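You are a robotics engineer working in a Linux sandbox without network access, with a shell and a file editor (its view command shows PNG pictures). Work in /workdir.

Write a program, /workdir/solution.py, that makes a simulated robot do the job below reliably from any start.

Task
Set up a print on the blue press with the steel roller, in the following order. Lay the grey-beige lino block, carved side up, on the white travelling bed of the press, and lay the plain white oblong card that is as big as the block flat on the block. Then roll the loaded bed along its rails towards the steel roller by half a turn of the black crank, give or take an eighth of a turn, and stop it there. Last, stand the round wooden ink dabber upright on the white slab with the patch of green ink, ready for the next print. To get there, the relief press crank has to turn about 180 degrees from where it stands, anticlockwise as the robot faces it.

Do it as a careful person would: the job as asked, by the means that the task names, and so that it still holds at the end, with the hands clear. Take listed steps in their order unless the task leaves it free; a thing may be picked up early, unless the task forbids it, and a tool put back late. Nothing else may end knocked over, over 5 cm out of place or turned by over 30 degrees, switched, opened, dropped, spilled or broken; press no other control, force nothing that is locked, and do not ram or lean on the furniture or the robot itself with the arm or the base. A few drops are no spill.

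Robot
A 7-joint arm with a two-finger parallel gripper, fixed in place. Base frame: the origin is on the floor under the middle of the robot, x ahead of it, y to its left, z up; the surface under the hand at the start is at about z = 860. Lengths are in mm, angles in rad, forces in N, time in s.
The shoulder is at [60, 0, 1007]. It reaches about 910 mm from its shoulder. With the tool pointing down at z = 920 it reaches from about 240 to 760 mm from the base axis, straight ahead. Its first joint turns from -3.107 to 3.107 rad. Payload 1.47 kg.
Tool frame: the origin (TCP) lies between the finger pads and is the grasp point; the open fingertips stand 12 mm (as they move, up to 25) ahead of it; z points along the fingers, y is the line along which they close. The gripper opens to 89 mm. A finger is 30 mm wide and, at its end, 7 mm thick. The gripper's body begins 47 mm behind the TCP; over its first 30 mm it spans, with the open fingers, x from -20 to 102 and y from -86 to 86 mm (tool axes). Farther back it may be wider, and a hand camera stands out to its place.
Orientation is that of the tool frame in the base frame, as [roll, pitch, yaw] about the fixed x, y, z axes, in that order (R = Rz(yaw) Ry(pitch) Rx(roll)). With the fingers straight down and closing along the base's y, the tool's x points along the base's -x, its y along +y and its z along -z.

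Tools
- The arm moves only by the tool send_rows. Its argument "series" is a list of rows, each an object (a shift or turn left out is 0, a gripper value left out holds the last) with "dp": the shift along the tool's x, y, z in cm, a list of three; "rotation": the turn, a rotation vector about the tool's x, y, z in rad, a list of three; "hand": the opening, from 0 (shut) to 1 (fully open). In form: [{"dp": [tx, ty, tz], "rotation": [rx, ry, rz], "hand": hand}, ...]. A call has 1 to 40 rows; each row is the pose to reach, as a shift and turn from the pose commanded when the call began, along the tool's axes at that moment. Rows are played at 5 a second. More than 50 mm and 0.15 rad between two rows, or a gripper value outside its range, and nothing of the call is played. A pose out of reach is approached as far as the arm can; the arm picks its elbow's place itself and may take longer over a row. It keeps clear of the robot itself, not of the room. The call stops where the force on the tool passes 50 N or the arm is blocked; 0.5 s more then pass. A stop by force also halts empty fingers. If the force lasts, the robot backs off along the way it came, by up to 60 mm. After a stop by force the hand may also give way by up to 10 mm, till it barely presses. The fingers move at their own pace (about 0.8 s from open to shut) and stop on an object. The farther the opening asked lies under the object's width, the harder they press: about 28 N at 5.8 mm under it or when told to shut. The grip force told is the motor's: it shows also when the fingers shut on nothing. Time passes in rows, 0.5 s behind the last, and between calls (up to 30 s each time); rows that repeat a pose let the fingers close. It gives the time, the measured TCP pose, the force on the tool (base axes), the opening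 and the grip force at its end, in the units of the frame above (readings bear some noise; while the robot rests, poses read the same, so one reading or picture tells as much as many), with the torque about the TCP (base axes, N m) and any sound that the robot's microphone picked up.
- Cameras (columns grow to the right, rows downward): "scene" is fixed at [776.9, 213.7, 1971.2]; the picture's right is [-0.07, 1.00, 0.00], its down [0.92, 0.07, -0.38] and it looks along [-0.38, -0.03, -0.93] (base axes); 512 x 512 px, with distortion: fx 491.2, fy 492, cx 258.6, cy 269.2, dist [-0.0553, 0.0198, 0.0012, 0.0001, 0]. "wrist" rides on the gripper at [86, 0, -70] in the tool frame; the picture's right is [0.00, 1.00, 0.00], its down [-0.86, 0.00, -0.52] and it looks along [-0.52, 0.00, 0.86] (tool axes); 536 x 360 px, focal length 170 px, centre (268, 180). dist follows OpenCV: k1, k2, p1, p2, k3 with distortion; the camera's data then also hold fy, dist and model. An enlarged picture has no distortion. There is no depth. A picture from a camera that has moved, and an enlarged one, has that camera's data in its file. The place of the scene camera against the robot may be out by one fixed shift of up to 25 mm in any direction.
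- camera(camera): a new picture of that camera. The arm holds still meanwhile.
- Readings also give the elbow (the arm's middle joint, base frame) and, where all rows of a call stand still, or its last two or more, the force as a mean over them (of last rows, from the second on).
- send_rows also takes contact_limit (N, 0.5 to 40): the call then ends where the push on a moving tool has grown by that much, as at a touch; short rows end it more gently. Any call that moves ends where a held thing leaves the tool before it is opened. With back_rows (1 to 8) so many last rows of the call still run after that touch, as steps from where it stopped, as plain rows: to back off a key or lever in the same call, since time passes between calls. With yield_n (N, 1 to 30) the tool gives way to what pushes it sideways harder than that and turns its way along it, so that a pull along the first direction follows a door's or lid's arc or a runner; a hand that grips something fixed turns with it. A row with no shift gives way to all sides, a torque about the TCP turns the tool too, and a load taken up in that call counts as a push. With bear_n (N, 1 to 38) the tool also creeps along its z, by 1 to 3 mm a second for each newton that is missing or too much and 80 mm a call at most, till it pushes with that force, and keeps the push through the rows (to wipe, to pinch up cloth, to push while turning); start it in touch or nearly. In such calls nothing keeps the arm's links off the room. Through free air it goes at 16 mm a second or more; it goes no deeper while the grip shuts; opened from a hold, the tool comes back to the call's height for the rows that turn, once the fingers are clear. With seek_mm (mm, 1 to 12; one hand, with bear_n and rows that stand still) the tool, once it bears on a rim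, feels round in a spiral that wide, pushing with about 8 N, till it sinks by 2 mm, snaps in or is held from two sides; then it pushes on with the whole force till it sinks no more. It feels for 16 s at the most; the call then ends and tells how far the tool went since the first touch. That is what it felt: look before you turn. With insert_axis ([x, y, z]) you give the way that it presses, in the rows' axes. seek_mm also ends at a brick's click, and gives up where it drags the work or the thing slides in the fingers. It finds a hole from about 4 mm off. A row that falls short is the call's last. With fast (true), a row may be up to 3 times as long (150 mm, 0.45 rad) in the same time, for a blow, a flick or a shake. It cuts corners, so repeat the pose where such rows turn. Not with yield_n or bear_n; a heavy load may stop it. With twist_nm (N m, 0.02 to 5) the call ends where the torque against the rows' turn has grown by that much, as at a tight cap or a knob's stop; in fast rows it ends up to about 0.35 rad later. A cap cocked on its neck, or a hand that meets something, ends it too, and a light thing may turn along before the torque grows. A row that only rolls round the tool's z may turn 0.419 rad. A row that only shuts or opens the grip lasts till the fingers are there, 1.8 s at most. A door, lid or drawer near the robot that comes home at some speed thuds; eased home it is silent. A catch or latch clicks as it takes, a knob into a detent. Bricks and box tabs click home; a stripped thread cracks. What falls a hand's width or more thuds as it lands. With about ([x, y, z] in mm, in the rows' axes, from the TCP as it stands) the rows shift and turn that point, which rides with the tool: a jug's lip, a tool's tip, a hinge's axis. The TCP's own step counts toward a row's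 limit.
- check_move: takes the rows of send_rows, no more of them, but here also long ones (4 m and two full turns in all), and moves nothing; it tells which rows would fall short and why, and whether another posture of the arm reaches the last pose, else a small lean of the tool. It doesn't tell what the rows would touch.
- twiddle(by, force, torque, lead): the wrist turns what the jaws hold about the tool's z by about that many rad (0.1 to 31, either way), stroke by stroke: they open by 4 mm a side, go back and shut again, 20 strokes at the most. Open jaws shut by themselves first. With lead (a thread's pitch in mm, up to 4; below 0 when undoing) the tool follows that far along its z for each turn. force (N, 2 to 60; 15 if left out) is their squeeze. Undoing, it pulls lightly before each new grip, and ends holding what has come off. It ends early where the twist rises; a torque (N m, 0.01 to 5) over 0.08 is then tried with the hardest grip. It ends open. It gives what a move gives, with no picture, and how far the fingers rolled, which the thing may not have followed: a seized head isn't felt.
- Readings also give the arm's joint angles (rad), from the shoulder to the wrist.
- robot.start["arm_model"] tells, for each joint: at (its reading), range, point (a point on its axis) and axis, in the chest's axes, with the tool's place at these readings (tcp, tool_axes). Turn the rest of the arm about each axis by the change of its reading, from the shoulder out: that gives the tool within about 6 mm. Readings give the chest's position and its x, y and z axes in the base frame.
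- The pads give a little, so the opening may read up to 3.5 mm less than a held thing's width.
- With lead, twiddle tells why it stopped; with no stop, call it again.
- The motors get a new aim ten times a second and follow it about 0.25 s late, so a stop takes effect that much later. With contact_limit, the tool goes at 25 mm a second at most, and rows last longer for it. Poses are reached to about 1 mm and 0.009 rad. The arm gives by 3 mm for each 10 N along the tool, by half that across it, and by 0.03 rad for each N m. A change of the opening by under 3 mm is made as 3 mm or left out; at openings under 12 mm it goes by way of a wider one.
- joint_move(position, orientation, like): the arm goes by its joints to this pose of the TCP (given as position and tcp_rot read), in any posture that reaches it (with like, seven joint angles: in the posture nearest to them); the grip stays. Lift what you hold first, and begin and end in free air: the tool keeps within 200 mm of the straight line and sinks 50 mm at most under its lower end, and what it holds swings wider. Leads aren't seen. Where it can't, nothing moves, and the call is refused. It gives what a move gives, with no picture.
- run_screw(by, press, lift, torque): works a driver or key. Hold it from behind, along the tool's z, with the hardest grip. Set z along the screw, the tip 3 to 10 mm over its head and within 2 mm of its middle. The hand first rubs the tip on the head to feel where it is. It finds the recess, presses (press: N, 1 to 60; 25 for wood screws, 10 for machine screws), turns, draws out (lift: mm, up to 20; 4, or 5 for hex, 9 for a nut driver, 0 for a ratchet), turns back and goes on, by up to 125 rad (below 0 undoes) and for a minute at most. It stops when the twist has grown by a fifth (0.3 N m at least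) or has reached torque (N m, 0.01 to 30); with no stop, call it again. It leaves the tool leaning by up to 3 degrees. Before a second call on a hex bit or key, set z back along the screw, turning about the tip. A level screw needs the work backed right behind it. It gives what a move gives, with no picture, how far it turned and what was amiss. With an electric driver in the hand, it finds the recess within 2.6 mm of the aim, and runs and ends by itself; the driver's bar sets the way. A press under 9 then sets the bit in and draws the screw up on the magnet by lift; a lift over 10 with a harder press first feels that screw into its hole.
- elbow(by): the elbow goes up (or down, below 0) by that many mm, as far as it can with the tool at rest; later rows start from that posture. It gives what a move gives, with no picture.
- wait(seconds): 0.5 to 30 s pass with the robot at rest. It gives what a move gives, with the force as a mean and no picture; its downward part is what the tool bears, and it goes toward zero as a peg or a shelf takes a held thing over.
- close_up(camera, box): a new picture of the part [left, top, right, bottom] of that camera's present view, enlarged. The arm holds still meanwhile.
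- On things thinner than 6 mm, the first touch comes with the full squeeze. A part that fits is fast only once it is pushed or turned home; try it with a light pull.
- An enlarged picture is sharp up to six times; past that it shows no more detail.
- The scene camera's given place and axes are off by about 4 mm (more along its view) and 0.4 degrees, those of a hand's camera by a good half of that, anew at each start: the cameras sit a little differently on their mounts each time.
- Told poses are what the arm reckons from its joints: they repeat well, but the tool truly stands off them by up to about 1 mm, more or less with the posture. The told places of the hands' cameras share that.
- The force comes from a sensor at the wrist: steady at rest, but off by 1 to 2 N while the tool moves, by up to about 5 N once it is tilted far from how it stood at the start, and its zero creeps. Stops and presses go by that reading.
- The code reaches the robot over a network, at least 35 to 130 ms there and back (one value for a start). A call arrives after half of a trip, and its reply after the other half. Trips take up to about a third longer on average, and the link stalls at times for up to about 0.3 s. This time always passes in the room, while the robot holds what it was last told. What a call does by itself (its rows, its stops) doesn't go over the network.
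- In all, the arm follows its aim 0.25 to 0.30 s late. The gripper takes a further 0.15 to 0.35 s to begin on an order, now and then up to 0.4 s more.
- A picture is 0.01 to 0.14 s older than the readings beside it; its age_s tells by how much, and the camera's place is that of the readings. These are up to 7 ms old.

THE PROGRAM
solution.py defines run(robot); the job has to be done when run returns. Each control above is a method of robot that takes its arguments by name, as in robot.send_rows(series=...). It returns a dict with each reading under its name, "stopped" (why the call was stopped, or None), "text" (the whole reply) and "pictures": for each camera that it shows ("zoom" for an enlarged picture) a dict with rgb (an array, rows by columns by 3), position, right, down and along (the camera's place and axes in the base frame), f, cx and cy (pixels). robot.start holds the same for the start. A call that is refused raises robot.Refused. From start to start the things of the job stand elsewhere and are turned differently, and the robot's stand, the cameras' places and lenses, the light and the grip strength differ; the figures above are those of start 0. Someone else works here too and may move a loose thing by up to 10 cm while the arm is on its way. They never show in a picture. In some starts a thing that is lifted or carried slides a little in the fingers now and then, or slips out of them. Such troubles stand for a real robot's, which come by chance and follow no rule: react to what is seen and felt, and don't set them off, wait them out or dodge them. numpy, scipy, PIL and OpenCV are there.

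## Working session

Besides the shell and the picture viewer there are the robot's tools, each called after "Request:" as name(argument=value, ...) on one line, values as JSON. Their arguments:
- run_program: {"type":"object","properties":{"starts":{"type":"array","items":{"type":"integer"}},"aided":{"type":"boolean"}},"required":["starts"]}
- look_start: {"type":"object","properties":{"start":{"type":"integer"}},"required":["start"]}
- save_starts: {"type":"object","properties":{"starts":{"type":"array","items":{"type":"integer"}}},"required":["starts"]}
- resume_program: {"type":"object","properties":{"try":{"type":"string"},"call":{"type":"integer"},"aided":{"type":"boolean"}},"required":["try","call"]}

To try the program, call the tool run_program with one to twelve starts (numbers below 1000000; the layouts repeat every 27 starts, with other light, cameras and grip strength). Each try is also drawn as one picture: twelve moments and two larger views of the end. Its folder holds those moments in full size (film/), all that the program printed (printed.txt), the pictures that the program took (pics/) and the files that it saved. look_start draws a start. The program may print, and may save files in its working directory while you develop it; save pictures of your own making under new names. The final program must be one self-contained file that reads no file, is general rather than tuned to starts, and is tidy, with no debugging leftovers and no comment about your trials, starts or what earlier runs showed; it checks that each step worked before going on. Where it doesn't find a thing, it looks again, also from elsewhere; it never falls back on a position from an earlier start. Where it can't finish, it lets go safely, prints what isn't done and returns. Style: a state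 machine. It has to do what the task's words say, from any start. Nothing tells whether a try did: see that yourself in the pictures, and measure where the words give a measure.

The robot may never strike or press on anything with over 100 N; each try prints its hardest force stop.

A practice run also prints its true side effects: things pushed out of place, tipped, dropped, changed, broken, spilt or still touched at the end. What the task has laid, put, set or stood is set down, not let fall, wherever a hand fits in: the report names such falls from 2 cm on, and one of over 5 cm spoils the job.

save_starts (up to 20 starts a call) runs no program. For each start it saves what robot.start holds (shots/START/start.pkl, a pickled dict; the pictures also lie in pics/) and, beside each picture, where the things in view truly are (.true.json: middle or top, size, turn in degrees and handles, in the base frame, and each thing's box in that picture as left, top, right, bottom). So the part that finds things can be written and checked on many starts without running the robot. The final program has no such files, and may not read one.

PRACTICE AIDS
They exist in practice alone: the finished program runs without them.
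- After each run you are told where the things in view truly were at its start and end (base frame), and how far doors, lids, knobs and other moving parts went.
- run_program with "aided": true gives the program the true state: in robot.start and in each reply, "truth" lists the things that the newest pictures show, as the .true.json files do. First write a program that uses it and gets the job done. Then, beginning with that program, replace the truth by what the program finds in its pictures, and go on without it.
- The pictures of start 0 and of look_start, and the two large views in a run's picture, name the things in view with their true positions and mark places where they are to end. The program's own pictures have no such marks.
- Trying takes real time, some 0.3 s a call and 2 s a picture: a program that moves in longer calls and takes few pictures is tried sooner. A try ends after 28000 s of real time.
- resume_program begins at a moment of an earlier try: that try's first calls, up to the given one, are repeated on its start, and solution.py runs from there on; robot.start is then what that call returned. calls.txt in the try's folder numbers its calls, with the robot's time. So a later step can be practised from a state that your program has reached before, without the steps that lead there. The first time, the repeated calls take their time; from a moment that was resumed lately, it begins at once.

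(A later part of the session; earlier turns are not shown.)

Request:
run_program(starts=[5031,5032,5033,5034,5035,5036,5037,5038,5039,5040,5041,5042])

```text
start 5031: the program ran to its end; ended at 354 s after 203 calls; force stops 0; side effects: none; picture: runs/081_start5031/film.png
truly, at the start (base frame, mm): lino block middle [624.0, 0.0, 863.0], turned 5.0 degrees; relief press bed top top [613.0, 405.0, 946.0], turned -45.0 degrees; printing card middle [431.0, 177.0, 860.0], turned -44.0 degrees; relief press crank middle [722.0, 284.0, 984.0], turned to 0.0 degrees (shut 0.0, open 667.0); ink dabber middle [380.0, 344.0, 907.0], turned -47.0 degrees; ink slab middle [724.0, -143.0, 864.0], turned -157.0 degrees
truly, at the end (base frame, mm): lino block middle [671.0, 350.0, 949.0], turned -46.0 degrees; relief press bed top top [673.0, 345.0, 946.0], turned -45.0 degrees; printing card middle [672.0, 349.0, 953.0], turned -47.0 degrees; relief press crank middle [722.0, 284.0, 976.0], turned to 174.7 degrees (shut 0.0, open 667.0); ink dabber middle [724.0, -142.0, 915.0], turned -55.0 degrees; ink slab middle [724.0, -143.0, 864.0], turned -157.0 degrees; cosmos blossom middle [849.0, -255.0, 862.0], turned 45.0 degrees; flower press screw middle [1004.0, -184.0, 1033.0], turned to 0.0 degrees (shut 0.0, open 1440.0); cosmos blossom middle [898.0, -304.0, 862.0], turned 45.0 degrees
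truly, parts that move: relief press crank turns from 0 (shut) to 667 (open) degrees: 0 at the start, 0 to 174.9 on the way, 174.7 at the end; relief press bed slides from 0 (shut) to 326 (open) mm: 0 at the start, 0 to 85.5 on the way, 85.4 at the end; tenth drying rack leaf turns from 0 (shut) to 40 (open) degrees: -0 at the start, -0 to -0 on the way, -0 at the end; ninth drying rack leaf turns from 0 (shut) to 40 (open) degrees: -0 at the start, -0 to -0 on the way, -0 at the end; eighth drying rack leaf turns from 0 (shut) to 40 (open) degrees: -0 at the start, -0 to -0 on the way, -0 at the end; flower press platen slides from 0 (shut) to 33 (open) mm: 0 at the start, 0 to 0 on the way, 0 at the end; lino drawer slides from 0 (shut) to 416 (open) mm: 0 at the start, 0 to 0 on the way, 0 at the end; card drawer slides from 0 (shut) to 416 (open) mm: 0 at the start, 0 to 0 on the way, 0 at the end
Done: the block and the card lie on the bed, the crank is turned and the dabber stands on the ink.
{'slide_0': 2, 'slide_1': 2}

start 5032: the program ran to its end; ended at 326 s after 189 calls; force stops 0; side effects: none; picture: runs/081_start5032/film.png
truly, at the start (base frame, mm): lino block middle [516.0, 144.0, 863.0], turned 41.0 degrees; relief press bed top top [578.0, 440.0, 946.0], turned -45.0 degrees; printing card middle [396.0, 212.0, 860.0], turned -44.0 degrees; relief press crank middle [687.0, 319.0, 984.0], turned to 0.0 degrees (shut 0.0, open 667.0); ink dabber middle [261.0, 340.0, 907.0], turned -156.0 degrees; ink slab middle [721.0, -1.0, 864.0], turned -176.0 degrees
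truly, at the end (base frame, mm): lino block middle [631.0, 387.0, 949.0], turned -44.0 degrees; relief press bed top top [639.0, 379.0, 946.0], turned -45.0 degrees; printing card middle [634.0, 384.0, 953.0], turned -44.0 degrees; relief press crank middle [687.0, 319.0, 976.0], turned to 176.6 degrees (shut 0.0, open 667.0); ink dabber middle [721.0, 0.0, 915.0], turned -151.0 degrees; ink slab middle [721.0, -1.0, 864.0], turned -176.0 degrees; cosmos blossom middle [813.0, -219.0, 862.0], turned 45.0 degrees; flower press screw middle [969.0, -149.0, 1033.0], turned to 0.0 degrees (shut 0.0, open 1440.0); cosmos blossom middle [863.0, -269.0, 862.0], turned 45.0 degrees; flower press platen middle [969.0, -149.0, 926.0], slid to 0.0 (shut 0.0, open 33.0)
truly, parts that move: relief press crank turns from 0 (shut) to 667 (open) degrees: 0 at the start, 0 to 176.6 on the way, 176.6 at the end; relief press bed slides from 0 (shut) to 326 (open) mm: 0 at the start, 0 to 86.3 on the way, 86.3 at the end; tenth drying rack leaf turns from 0 (shut) to 40 (open) degrees: -0 at the start, -0 to -0 on the way, -0 at the end; ninth drying rack leaf turns from 0 (shut) to 40 (open) degrees: -0 at the start, -0 to -0 on the way, -0 at the end; lino drawer slides from 0 (shut) to 416 (open) mm: 0 at the start, 0 to 0 on the way, 0 at the end; flower press platen slides from 0 (shut) to 33 (open) mm: 0 at the start, 0 to 0 on the way, 0 at the end; flower press screw turns from 0 (shut) to 1440 (open) degrees: 0 at the start, 0 to 0 on the way, 0 at the end; eighth drying rack leaf turns from 0 (shut) to 40 (open) degrees: -0 at the start, -0 to -0 on the way, -0 at the end
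Done: the block and the card lie on the bed, the crank is turned and the dabber stands on the ink.
{'slide_1': 2}

start 5033: the program ran to its end; ended at 380 s after 208 calls; force stops 0; side effects: none; picture: runs/081_start5033/film.png
truly, at the start (base frame, mm): lino block middle [638.0, 35.0, 863.0], turned 160.0 degrees; relief press bed top top [684.0, 334.0, 946.0], turned -45.0 degrees; printing card middle [502.0, 106.0, 860.0], turned -44.0 degrees; relief press crank middle [793.0, 213.0, 984.0], turned to 0.0 degrees (shut 0.0, open 667.0); ink dabber middle [540.0, 194.0, 907.0], turned 34.0 degrees; ink slab middle [730.0, -175.0, 864.0], turned 140.0 degrees
truly, at the end (base frame, mm): lino block middle [745.0, 277.0, 949.0], turned 134.0 degrees; relief press bed top top [747.0, 271.0, 946.0], turned -45.0 degrees; printing card middle [745.0, 276.0, 953.0], turned -47.0 degrees; relief press crank middle [793.0, 213.0, 976.0], turned to 182.2 degrees (shut 0.0, open 667.0); ink dabber middle [730.0, -174.0, 915.0], turned 24.0 degrees; ink slab middle [730.0, -175.0, 864.0], turned 140.0 degrees
truly, parts that move: relief press crank turns from 0 (shut) to 667 (open) degrees: 0 at the start, 0 to 182.2 on the way, 182.2 at the end; relief press bed slides from 0 (shut) to 326 (open) mm: 0 at the start, 0 to 89 on the way, 89 at the end; tenth drying rack leaf turns from 0 (shut) to 40 (open) degrees: -0 at the start, -0 to -0 on the way, -0 at the end; ninth drying rack leaf turns from 0 (shut) to 40 (open) degrees: -0 at the start, -0 to -0 on the way, -0 at the end; eighth drying rack leaf turns from 0 (shut) to 40 (open) degrees: -0 at the start, -0 to -0 on the way, -0 at the end; seventh drying rack leaf turns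 from 0 (shut) to 40 (open) degrees: -0 at the start, -0 to -0 on the way, -0 at the end; lino drawer slides from 0 (shut) to 416 (open) mm: 0 at the start, 0 to 0 on the way, 0 at the end; card drawer slides from 0 (shut) to 416 (open) mm: 0 at the start, 0 to 0 on the way, 0 at the end
Done: the block and the card lie on the bed, the crank is turned and the dabber stands on the ink.
{'slide_1': 2, 'turn_c2': 2}

start 5034: the program ran to its end; ended at 414 s after 237 calls; force stops 0; side effects: none; picture: runs/081_start5034/film.png
truly, at the start (base frame, mm): lino block middle [618.0, 52.0, 863.0], turned -9.0 degrees; relief press bed top top [684.0, 405.0, 946.0], turned -45.0 degrees; printing card middle [502.0, 177.0, 860.0], turned -44.0 degrees; relief press crank middle [793.0, 284.0, 984.0], turned to 0.0 degrees (shut 0.0, open 667.0); ink dabber middle [575.0, 225.0, 907.0], turned -84.0 degrees; ink slab middle [738.0, -92.0, 864.0], turned 4.0 degrees
truly, at the end (base frame, mm): lino block middle [742.0, 347.0, 949.0], turned -46.0 degrees; relief press bed top top [746.0, 343.0, 946.0], turned -45.0 degrees; printing card middle [741.0, 345.0, 953.0], turned -46.0 degrees; relief press crank middle [793.0, 284.0, 976.0], turned to 178.6 degrees (shut 0.0, open 667.0); ink dabber middle [737.0, -90.0, 915.0], turned -84.0 degrees; ink slab middle [738.0, -92.0, 864.0], turned 4.0 degrees; cosmos blossom middle [919.0, -255.0, 862.0], turned 45.0 degrees
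truly, parts that move: relief press crank turns from 0 (shut) to 667 (open) degrees: 0 at the start, 0 to 178.6 on the way, 178.6 at the end; relief press bed slides from 0 (shut) to 326 (open) mm: 0 at the start, 0 to 87.3 on the way, 87.3 at the end; tenth drying rack leaf turns from 0 (shut) to 40 (open) degrees: -0 at the start, -0 to -0 on the way, -0 at the end; ninth drying rack leaf turns from 0 (shut) to 40 (open) degrees: -0 at the start, -0 to -0 on the way, -0 at the end; eighth drying rack leaf turns from 0 (shut) to 40 (open) degrees: -0 at the start, -0 to -0 on the way, -0 at the end; flower press platen slides from 0 (shut) to 33 (open) mm: 0 at the start, 0 to 0 on the way, 0 at the end; lino drawer slides from 0 (shut) to 416 (open) mm: 0 at the start, 0 to 0 on the way, 0 at the end; seventh drying rack leaf turns from 0 (shut) to 40 (open) degrees: -0 at the start, -0 to -0 on the way, -0 at the end
Done: the block and the card lie on the bed, the crank is turned and the dabber stands on the ink.
{'slide_0': 3, 'slide_1': 3}

start 5035: the program ran to its end; ended at 446 s after 248 calls; force stops 0; side effects: none; picture: runs/081_start5035/film.png
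truly, at the start (base frame, mm): lino block middle [491.0, 171.0, 863.0], turned -107.0 degrees; relief press bed top top [507.0, 440.0, 946.0], turned -45.0 degrees; printing card middle [325.0, 212.0, 860.0], turned -44.0 degrees; relief press crank middle [616.0, 319.0, 984.0], turned to 0.0 degrees (shut 0.0, open 667.0); ink dabber middle [203.0, 340.0, 907.0], turned 149.0 degrees; ink slab middle [523.0, -48.0, 864.0], turned 139.0 degrees; relief press bed middle [507.0, 440.0, 940.0], slid to 0.0 (shut 0.0, open 326.0)
truly, at the end (base frame, mm): lino block middle [570.0, 383.0, 949.0], turned -45.0 degrees; relief press bed top top [569.0, 378.0, 946.0], turned -45.0 degrees; printing card middle [570.0, 381.0, 953.0], turned -46.0 degrees; relief press crank middle [616.0, 319.0, 976.0], turned to 179.9 degrees (shut 0.0, open 667.0); ink dabber middle [525.0, -47.0, 915.0], turned 147.0 degrees; ink slab middle [523.0, -48.0, 864.0], turned 139.0 degrees; cosmos blossom middle [742.0, -219.0, 862.0], turned 45.0 degrees; flower press screw middle [898.0, -149.0, 1033.0], turned to 0.0 degrees (shut 0.0, open 1440.0); cosmos blossom middle [792.0, -269.0, 862.0], turned 45.0 degrees; flower press platen middle [898.0, -149.0, 926.0], slid to 0.0 (shut 0.0, open 33.0)
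truly, parts that move: relief press crank turns from 0 (shut) to 667 (open) degrees: 0 at the start, 0 to 179.9 on the way, 179.9 at the end; relief press bed slides from 0 (shut) to 326 (open) mm: 0 at the start, 0 to 87.9 on the way, 87.9 at the end; tenth drying rack leaf turns from 0 (shut) to 40 (open) degrees: -0 at the start, -0 to -0 on the way, -0 at the end; ninth drying rack leaf turns from 0 (shut) to 40 (open) degrees: -0 at the start, -0 to -0 on the way, -0 at the end; eighth drying rack leaf turns from 0 (shut) to 40 (open) degrees: -0 at the start, -0 to -0 on the way, -0 at the end; lino drawer slides from 0 (shut) to 416 (open) mm: 0 at the start, 0 to 0 on the way, 0 at the end; seventh drying rack leaf turns from 0 (shut) to 40 (open) degrees: -0 at the start, -0 to -0 on the way, -0 at the end; card drawer slides from 0 (shut) to 416 (open) mm: 0 at the start, 0 to 0 on the way, 0 at the end
Done: the block and the card lie on the bed, the crank is turned and the dabber stands on the ink.
{'slide_0': 3, 'slide_1': 3}

start 5036: the program ran to its end; ended at 401 s after 232 calls; force stops 0; side effects: none; picture: runs/081_start5036/film.png
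truly, at the start (base frame, mm): lino block middle [458.0, 276.0, 863.0], turned 16.0 degrees; relief press bed top top [507.0, 582.0, 946.0], turned -45.0 degrees; printing card middle [325.0, 353.0, 860.0], turned -44.0 degrees; relief press crank middle [616.0, 461.0, 984.0], turned to 0.0 degrees (shut 0.0, open 667.0); ink dabber middle [217.0, 407.0, 907.0], turned -104.0 degrees; ink slab middle [551.0, 77.0, 864.0], turned 46.0 degrees; relief press bed middle [507.0, 582.0, 940.0], slid to 0.0 (shut 0.0, open 326.0)
truly, at the end (base frame, mm): lino block middle [564.0, 522.0, 949.0], turned -47.0 degrees; relief press bed top top [568.0, 521.0, 946.0], turned -45.0 degrees; printing card middle [567.0, 521.0, 953.0], turned -47.0 degrees; relief press crank middle [616.0, 461.0, 976.0], turned to 176.8 degrees (shut 0.0, open 667.0); ink dabber middle [550.0, 77.0, 915.0], turned -125.0 degrees; ink slab middle [551.0, 77.0, 864.0], turned 46.0 degrees; flower press screw middle [898.0, -7.0, 1033.0], turned to 0.0 degrees (shut 0.0, open 1440.0); cosmos blossom middle [742.0, -78.0, 862.0], turned 45.0 degrees; cosmos blossom middle [792.0, -127.0, 862.0], turned 45.0 degrees; flower press platen middle [898.0, -7.0, 926.0], slid to 0.0 (shut 0.0, open 33.0)
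truly, parts that move: relief press crank turns from 0 (shut) to 667 (open) degrees: 0 at the start, 0 to 176.8 on the way, 176.8 at the end; relief press bed slides from 0 (shut) to 326 (open) mm: 0 at the start, 0 to 86.4 on the way, 86.4 at the end; tenth drying rack leaf turns from 0 (shut) to 40 (open) degrees: -0 at the start, -0 to -0 on the way, -0 at the end; ninth drying rack leaf turns from 0 (shut) to 40 (open) degrees: -0 at the start, -0 to -0 on the way, -0 at the end; eighth drying rack leaf turns from 0 (shut) to 40 (open) degrees: -0 at the start, -0 to -0 on the way, -0 at the end; lino drawer slides from 0 (shut) to 416 (open) mm: 0 at the start, 0 to 0 on the way, 0 at the end; flower press platen slides from 0 (shut) to 33 (open) mm: 0 at the start, 0 to 0 on the way, 0 at the end; flower press screw turns from 0 (shut) to 1440 (open) degrees: 0 at the start, 0 to 0 on the way, 0 at the end
Done: the block and the card lie on the bed, the crank is turned and the dabber stands on the ink.
{'slide_0': 2, 'slide_1': 2, 'square1': 2}

start 5037: the program ran to its end; ended at 357 s after 204 calls; force stops 0; side effects: none; picture: runs/081_start5037/film.png
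truly, at the start (base frame, mm): lino block middle [434.0, -294.0, 863.0], turned -95.0 degrees; relief press bed top top [670.0, -97.0, 946.0], turned -90.0 degrees; printing card middle [380.0, -130.0, 860.0], turned -89.0 degrees; relief press crank middle [662.0, -260.0, 984.0], turned to 0.0 degrees (shut 0.0, open 667.0); ink dabber middle [495.0, -106.0, 907.0], turned 19.0 degrees; ink slab middle [372.0, -468.0, 864.0], turned 174.0 degrees
truly, at the end (base frame, mm): lino block middle [672.0, -182.0, 949.0], turned -92.0 degrees; relief press bed top top [670.0, -186.0, 946.0], turned -90.0 degrees; printing card middle [672.0, -182.0, 953.0], turned -93.0 degrees; relief press crank middle [662.0, -260.0, 976.0], turned to 182.8 degrees (shut 0.0, open 667.0); ink dabber middle [373.0, -468.0, 915.0], turned 12.0 degrees; ink slab middle [372.0, -468.0, 864.0], turned 174.0 degrees; cosmos blossom middle [370.0, -730.0, 862.0], turned 0.0 degrees; flower press screw middle [530.0, -790.0, 1033.0], turned to 0.0 degrees (shut 0.0, open 1440.0); cosmos blossom middle [370.0, -800.0, 862.0], turned 0.0 degrees; flower press platen middle [530.0, -790.0, 926.0], slid to 0.0 (shut 0.0, open 33.0)
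truly, parts that move: relief press crank turns from 0 (shut) to 667 (open) degrees: 0 at the start, 0 to 182.8 on the way, 182.8 at the end; relief press bed slides from 0 (shut) to 326 (open) mm: 0 at the start, 0 to 89.3 on the way, 89.3 at the end; tenth drying rack leaf turns from 0 (shut) to 40 (open) degrees: -0 at the start, -0 to -0 on the way, -0 at the end; ninth drying rack leaf turns from 0 (shut) to 40 (open) degrees: -0 at the start, -0 to -0 on the way, -0 at the end; eighth drying rack leaf turns from 0 (shut) to 40 (open) degrees: -0 at the start, -0 to -0 on the way, -0 at the end; lino drawer slides from 0 (shut) to 416 (open) mm: 0 at the start, 0 to 0 on the way, 0 at the end; seventh drying rack leaf turns from 0 (shut) to 40 (open) degrees: -0 at the start, -0 to -0 on the way, -0 at the end; card drawer slides from 0 (shut) to 416 (open) mm: 0 at the start, 0 to 0 on the way, 0 at the end
Done: the block and the card lie on the bed, the crank is turned and the dabber stands on the ink.
{'slide_1': 3}

start 5038: the program ran to its end; ended at 424 s after 237 calls; force stops 0; side effects: none; picture: runs/081_start5038/film.png
truly, at the start (base frame, mm): lino block middle [372.0, 422.0, 863.0], turned 12.0 degrees; relief press bed top top [147.0, 670.0, 946.0], turned 0.0 degrees; printing card middle [180.0, 380.0, 860.0], turned 1.0 degrees; relief press crank middle [310.0, 662.0, 984.0], turned to 0.0 degrees (shut 0.0, open 667.0); ink dabber middle [59.0, 530.0, 907.0], turned -18.0 degrees; ink slab middle [558.0, 398.0, 864.0], turned 80.0 degrees
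truly, at the end (base frame, mm): lino block middle [228.0, 671.0, 949.0], turned -2.0 degrees; relief press bed top top [232.0, 670.0, 946.0], turned 0.0 degrees; printing card middle [230.0, 670.0, 953.0], turned -4.0 degrees; relief press crank middle [309.0, 662.0, 976.0], turned to 175.4 degrees (shut 0.0, open 667.0); ink dabber middle [558.0, 399.0, 915.0], turned -27.0 degrees; ink slab middle [558.0, 398.0, 864.0], turned 80.0 degrees; cosmos blossom middle [780.0, 370.0, 862.0], turned 90.0 degrees; cosmos blossom middle [850.0, 370.0, 862.0], turned 90.0 degrees
truly, parts that move: relief press crank turns from 0 (shut) to 667 (open) degrees: 0 at the start, 0 to 175.4 on the way, 175.4 at the end; relief press bed slides from 0 (shut) to 326 (open) mm: 0 at the start, 0 to 85.7 on the way, 85.7 at the end; tenth drying rack leaf turns from 0 (shut) to 40 (open) degrees: -0 at the start, -0 to -0 on the way, -0 at the end; ninth drying rack leaf turns from 0 (shut) to 40 (open) degrees: -0 at the start, -0 to -0 on the way, -0 at the end; eighth drying rack leaf turns from 0 (shut) to 40 (open) degrees: -0 at the start, -0 to -0 on the way, -0 at the end; lino drawer slides from 0 (shut) to 416 (open) mm: 0 at the start, 0 to 0 on the way, 0 at the end; seventh drying rack leaf turns from 0 (shut) to 40 (open) degrees: -0 at the start, -0 to -0 on the way, -0 at the end; card drawer slides from 0 (shut) to 416 (open) mm: 0 at the start, 0 to 0 on the way, 0 at the end
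Done: the block and the card lie on the bed, the crank is turned and the dabber stands on the ink.
{'slide_0': 4, 'slide_1': 2}

start 5039: the program ran to its end; ended at 312 s after 188 calls; force stops 0; side effects: none; picture: runs/081_start5039/film.png
truly, at the start (base frame, mm): lino block middle [586.0, 33.0, 863.0], turned -142.0 degrees; relief press bed top top [613.0, 405.0, 946.0], turned -45.0 degrees; printing card middle [431.0, 177.0, 860.0], turned -44.0 degrees; relief press crank middle [722.0, 284.0, 984.0], turned to 0.0 degrees (shut 0.0, open 667.0); ink dabber middle [413.0, 385.0, 907.0], turned -24.0 degrees; ink slab middle [692.0, -81.0, 864.0], turned 125.0 degrees; relief press bed middle [613.0, 405.0, 940.0], slid to 0.0 (shut 0.0, open 326.0)
truly, at the end (base frame, mm): lino block middle [674.0, 348.0, 949.0], turned 134.0 degrees; relief press bed top top [675.0, 344.0, 946.0], turned -45.0 degrees; printing card middle [673.0, 346.0, 953.0], turned -47.0 degrees; relief press crank middle [722.0, 284.0, 976.0], turned to 177.8 degrees (shut 0.0, open 667.0); ink dabber middle [691.0, -79.0, 915.0], turned -26.0 degrees; ink slab middle [692.0, -81.0, 864.0], turned 125.0 degrees; cosmos blossom middle [848.0, -255.0, 862.0], turned 45.0 degrees; flower press screw middle [1004.0, -184.0, 1033.0], turned to 0.0 degrees (shut 0.0, open 1440.0)
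truly, parts that move: relief press crank turns from 0 (shut) to 667 (open) degrees: 0 at the start, 0 to 177.8 on the way, 177.8 at the end; relief press bed slides from 0 (shut) to 326 (open) mm: 0 at the start, 0 to 86.9 on the way, 86.9 at the end; tenth drying rack leaf turns from 0 (shut) to 40 (open) degrees: -0 at the start, -0 to -0 on the way, -0 at the end; ninth drying rack leaf turns from 0 (shut) to 40 (open) degrees: -0 at the start, -0 to -0 on the way, -0 at the end; flower press screw turns from 0 (shut) to 1440 (open) degrees: 0 at the start, 0 to 0 on the way, 0 at the end; flower press platen slides from 0 (shut) to 33 (open) mm: 0 at the start, 0 to 0 on the way, 0 at the end; lino drawer slides from 0 (shut) to 416 (open) mm: 0 at the start, 0 to 0 on the way, 0 at the end; eighth drying rack leaf turns from 0 (shut) to 40 (open) degrees: -0 at the start, -0 to -0 on the way, -0 at the end
Done: the block and the card lie on the bed, the crank is turned and the dabber stands on the ink.
{'slide_1': 2}

start 5040: the program ran to its end; ended at 429 s after 237 calls; force stops 0; side effects: none; picture: runs/081_start5040/film.png
truly, at the start (base frame, mm): lino block middle [303.0, -214.0, 863.0], turned -86.0 degrees; relief press bed top top [620.0, -47.0, 946.0], turned -90.0 degrees; printing card middle [330.0, -80.0, 860.0], turned -89.0 degrees; relief press crank middle [612.0, -210.0, 984.0], turned to 0.0 degrees (shut 0.0, open 667.0); ink dabber middle [438.0, 25.0, 907.0], turned -1.0 degrees; ink slab middle [360.0, -553.0, 864.0], turned -159.0 degrees; ink pot middle [745.0, -130.0, 1447.0], turned -101.0 degrees; relief press bed middle [620.0, -47.0, 940.0], slid to 0.0 (shut 0.0, open 326.0); ink pot middle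 [745.0, -201.0, 1447.0], turned -74.0 degrees; ink pot middle [745.0, -273.0, 1447.0], turned -105.0 degrees
truly, at the end (base frame, mm): lino block middle [623.0, -132.0, 949.0], turned -91.0 degrees; relief press bed top top [620.0, -136.0, 946.0], turned -90.0 degrees; printing card middle [622.0, -134.0, 953.0], turned -91.0 degrees; relief press crank middle [612.0, -210.0, 976.0], turned to 181.2 degrees (shut 0.0, open 667.0); ink dabber middle [358.0, -553.0, 915.0], turned -19.0 degrees; ink slab middle [360.0, -553.0, 864.0], turned -159.0 degrees; cosmos blossom middle [320.0, -680.0, 862.0], turned 0.0 degrees; flower press screw middle [480.0, -740.0, 1033.0], turned to 0.0 degrees (shut 0.0, open 1440.0); cosmos blossom middle [320.0, -750.0, 862.0], turned 0.0 degrees; flower press platen middle [480.0, -740.0, 926.0], slid to 0.0 (shut 0.0, open 33.0)
truly, parts that move: relief press crank turns from 0 (shut) to 667 (open) degrees: 0 at the start, 0 to 181.2 on the way, 181.2 at the end; relief press bed slides from 0 (shut) to 326 (open) mm: 0 at the start, 0 to 88.6 on the way, 88.6 at the end; tenth drying rack leaf turns from 0 (shut) to 40 (open) degrees: -0 at the start, -0 to -0 on the way, -0 at the end; ninth drying rack leaf turns from 0 (shut) to 40 (open) degrees: -0 at the start, -0 to -0 on the way, -0 at the end; eighth drying rack leaf turns from 0 (shut) to 40 (open) degrees: -0 at the start, -0 to -0 on the way, -0 at the end; flower press screw turns from 0 (shut) to 1440 (open) degrees: 0 at the start, 0 to 0 on the way, 0 at the end; flower press platen slides from 0 (shut) to 33 (open) mm: 0 at the start, 0 to 0 on the way, 0 at the end; lino drawer slides from 0 (shut) to 416 (open) mm: 0 at the start, 0 to 0 on the way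, 0 at the end
Done: the block and the card lie on the bed, the crank is turned and the dabber stands on the ink.
{'slide_0': 2, 'slide_1': 3, 'turn_c2': 2}

start 5041: the program ran to its end; ended at 317 s after 173 calls; force stops 0; side effects: none; picture: runs/081_start5041/film.png
truly, at the start (base frame, mm): lino block middle [677.0, 60.0, 863.0], turned -21.0 degrees; relief press bed top top [719.0, 370.0, 946.0], turned -45.0 degrees; printing card middle [537.0, 141.0, 860.0], turned -44.0 degrees; relief press crank middle [829.0, 248.0, 984.0], turned to 0.0 degrees (shut 0.0, open 667.0); ink dabber middle [495.0, 342.0, 907.0], turned -99.0 degrees; ink slab middle [838.0, -49.0, 864.0], turned -46.0 degrees
truly, at the end (base frame, mm): lino block middle [782.0, 310.0, 949.0], turned -46.0 degrees; relief press bed top top [782.0, 307.0, 946.0], turned -45.0 degrees; printing card middle [783.0, 308.0, 953.0], turned -45.0 degrees; relief press crank middle [829.0, 248.0, 976.0], turned to 181.4 degrees (shut 0.0, open 667.0); ink dabber middle [838.0, -53.0, 915.0], turned -168.0 degrees; ink slab middle [838.0, -49.0, 864.0], turned -46.0 degrees
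truly, parts that move: relief press crank turns from 0 (shut) to 667 (open) degrees: 0 at the start, 0 to 181.4 on the way, 181.4 at the end; relief press bed slides from 0 (shut) to 326 (open) mm: 0 at the start, 0 to 88.7 on the way, 88.7 at the end; tenth drying rack leaf turns from 0 (shut) to 40 (open) degrees: -0 at the start, -0 to -0 on the way, -0 at the end; ninth drying rack leaf turns from 0 (shut) to 40 (open) degrees: -0 at the start, -0 to -0 on the way, -0 at the end; eighth drying rack leaf turns from 0 (shut) to 40 (open) degrees: -0 at the start, -0 to -0 on the way, -0 at the end; lino drawer slides from 0 (shut) to 416 (open) mm: 0 at the start, 0 to 0 on the way, 0 at the end; seventh drying rack leaf turns from 0 (shut) to 40 (open) degrees: -0 at the start, -0 to -0 on the way, -0 at the end; card drawer slides from 0 (shut) to 416 (open) mm: 0 at the start, 0 to 0 on the way, 0 at the end
Done: the block and the card lie on the bed, the crank is turned and the dabber stands on the ink.
{}

start 5042: the program ran to its end; ended at 331 s after 189 calls; force stops 0; side effects: none; picture: runs/081_start5042/film.png
truly, at the start (base frame, mm): lino block middle [510.0, 8.0, 863.0], turned -144.0 degrees; relief press bed top top [578.0, 370.0, 946.0], turned -45.0 degrees; printing card middle [396.0, 141.0, 860.0], turned -44.0 degrees; relief press crank middle [687.0, 249.0, 984.0], turned to 0.0 degrees (shut 0.0, open 667.0); ink dabber middle [356.0, 394.0, 907.0], turned 123.0 degrees; ink slab middle [661.0, -118.0, 864.0], turned 163.0 degrees
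truly, at the end (base frame, mm): lino block middle [635.0, 314.0, 949.0], turned 134.0 degrees; relief press bed top top [638.0, 309.0, 946.0], turned -45.0 degrees; printing card middle [634.0, 311.0, 953.0], turned -47.0 degrees; relief press crank middle [687.0, 249.0, 976.0], turned to 174.5 degrees (shut 0.0, open 667.0); ink dabber middle [660.0, -118.0, 915.0], turned 41.0 degrees; ink slab middle [661.0, -118.0, 864.0], turned 163.0 degrees; cosmos blossom middle [813.0, -290.0, 862.0], turned 45.0 degrees; cosmos blossom middle [863.0, -340.0, 862.0], turned 45.0 degrees
truly, parts that move: relief press crank turns from 0 (shut) to 667 (open) degrees: 0 at the start, 0 to 174.5 on the way, 174.5 at the end; relief press bed slides from 0 (shut) to 326 (open) mm: 0 at the start, 0 to 85.3 on the way, 85.3 at the end; tenth drying rack leaf turns from 0 (shut) to 40 (open) degrees: -0 at the start, -0 to -0 on the way, -0 at the end; ninth drying rack leaf turns from 0 (shut) to 40 (open) degrees: -0 at the start, -0 to -0 on the way, -0 at the end; eighth drying rack leaf turns from 0 (shut) to 40 (open) degrees: -0 at the start, -0 to -0 on the way, -0 at the end; lino drawer slides from 0 (shut) to 416 (open) mm: 0 at the start, 0 to 0 on the way, 0 at the end; seventh drying rack leaf turns from 0 (shut) to 40 (open) degrees: -0 at the start, -0 to -0 on the way, -0 at the end; card drawer slides from 0 (shut) to 416 (open) mm: 0 at the start, 0 to 0 on the way, 0 at the end
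Done: the block and the card lie on the bed, the crank is turned and the dabber stands on the ink.
{'slide_1': 2}
```

```bash
cd /workdir && for s in 5033 5040; do sed -n '/find_crank/,/find_dabber/p' runs/081_start$s/log.txt | cut -c1-190; done; grep -h "inspect" runs/081*/log.txt | sort | uniq -c; grep -H "move t=\|False dab\|bench False\|MOVED\|refused" runs/081*/log.txt | cut -c1-200
```

```text
-> find_crank (step 2, t=230)
  crank 0 bed -162.9 
-> turn_crank (step 2, t=235)
   approach 1/6 q [ 0.   0.2 -0.   1.6  0.4  1.1  2.2]
   grip 20 23.2 18.4
   move t=254 [ -42.4 -157.5  896.1] err [-42.5   0.5  -4.1] f [ 0.8  1.  -0.2] gap 23.2 stopped in row 7: the held thing left the tool; the commande
   grip 44 43.9 0.1
-> find_crank (step 2, t=258)
  crank 150 bed -89.5 
-> turn_crank (step 2, t=267)
   approach 1/6 q [ 0.1  0.1 -0.   2.   0.5  0.6  2.1]
   grip 20 23.2 18.0
   grip 44 43.6 0.1
-> find_crank (step 2, t=290)
  crank 180 bed -74.5 
-> find_dabber (step 3, t=299)
-> find_crank (step 2, t=286)
  crank -1 bed -163.3 
-> turn_crank (step 2, t=292)
   approach 2/6 q [-0.  -0.7 -0.5  2.4 -0.   0.8  2.6]
   grip 20 23.3 16.1
   move t=312 [ -44.8 -161.   905.6] err [-44.   -2.1   6. ] f [ 1.  -1.2  0.2] gap 23.3 stopped in row 6: the held thing left the tool; the commande
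   grip 44 43.9 0.2
-> find_crank (step 2, t=316)
  crank 148 bed -90.9 
-> turn_crank (step 2, t=325)
   approach 3/6 q [ 0.2 -0.8 -1.1  3.  -0.7  0.1 -0.2]
   grip 20 23.3 16.1
   grip 44 43.9 0.0
-> find_crank (step 2, t=347)
  crank 180 bed -75.4 
-> find_dabber (step 3, t=353)
     12    inspect True 0 true tNone
runs/081_start5033/log.txt:   move t=254 [ -42.4 -157.5  896.1] err [-42.5   0.5  -4.1] f [ 0.8  1.  -0.2] gap 23.2 stopped in row 7: the held thing left the tool; the commande
runs/081_start5034/log.txt:  MOVED block [  38.8 -296.1   35.6] z860
runs/081_start5038/log.txt:  MOVED block [  62.1 -247.2   11.5] z860
runs/081_start5040/log.txt:   move t=312 [ -44.8 -161.   905.6] err [-44.   -2.1   6. ] f [ 1.  -1.2  0.2] gap 23.3 stopped in row 6: the held thing left the tool; the commande
```

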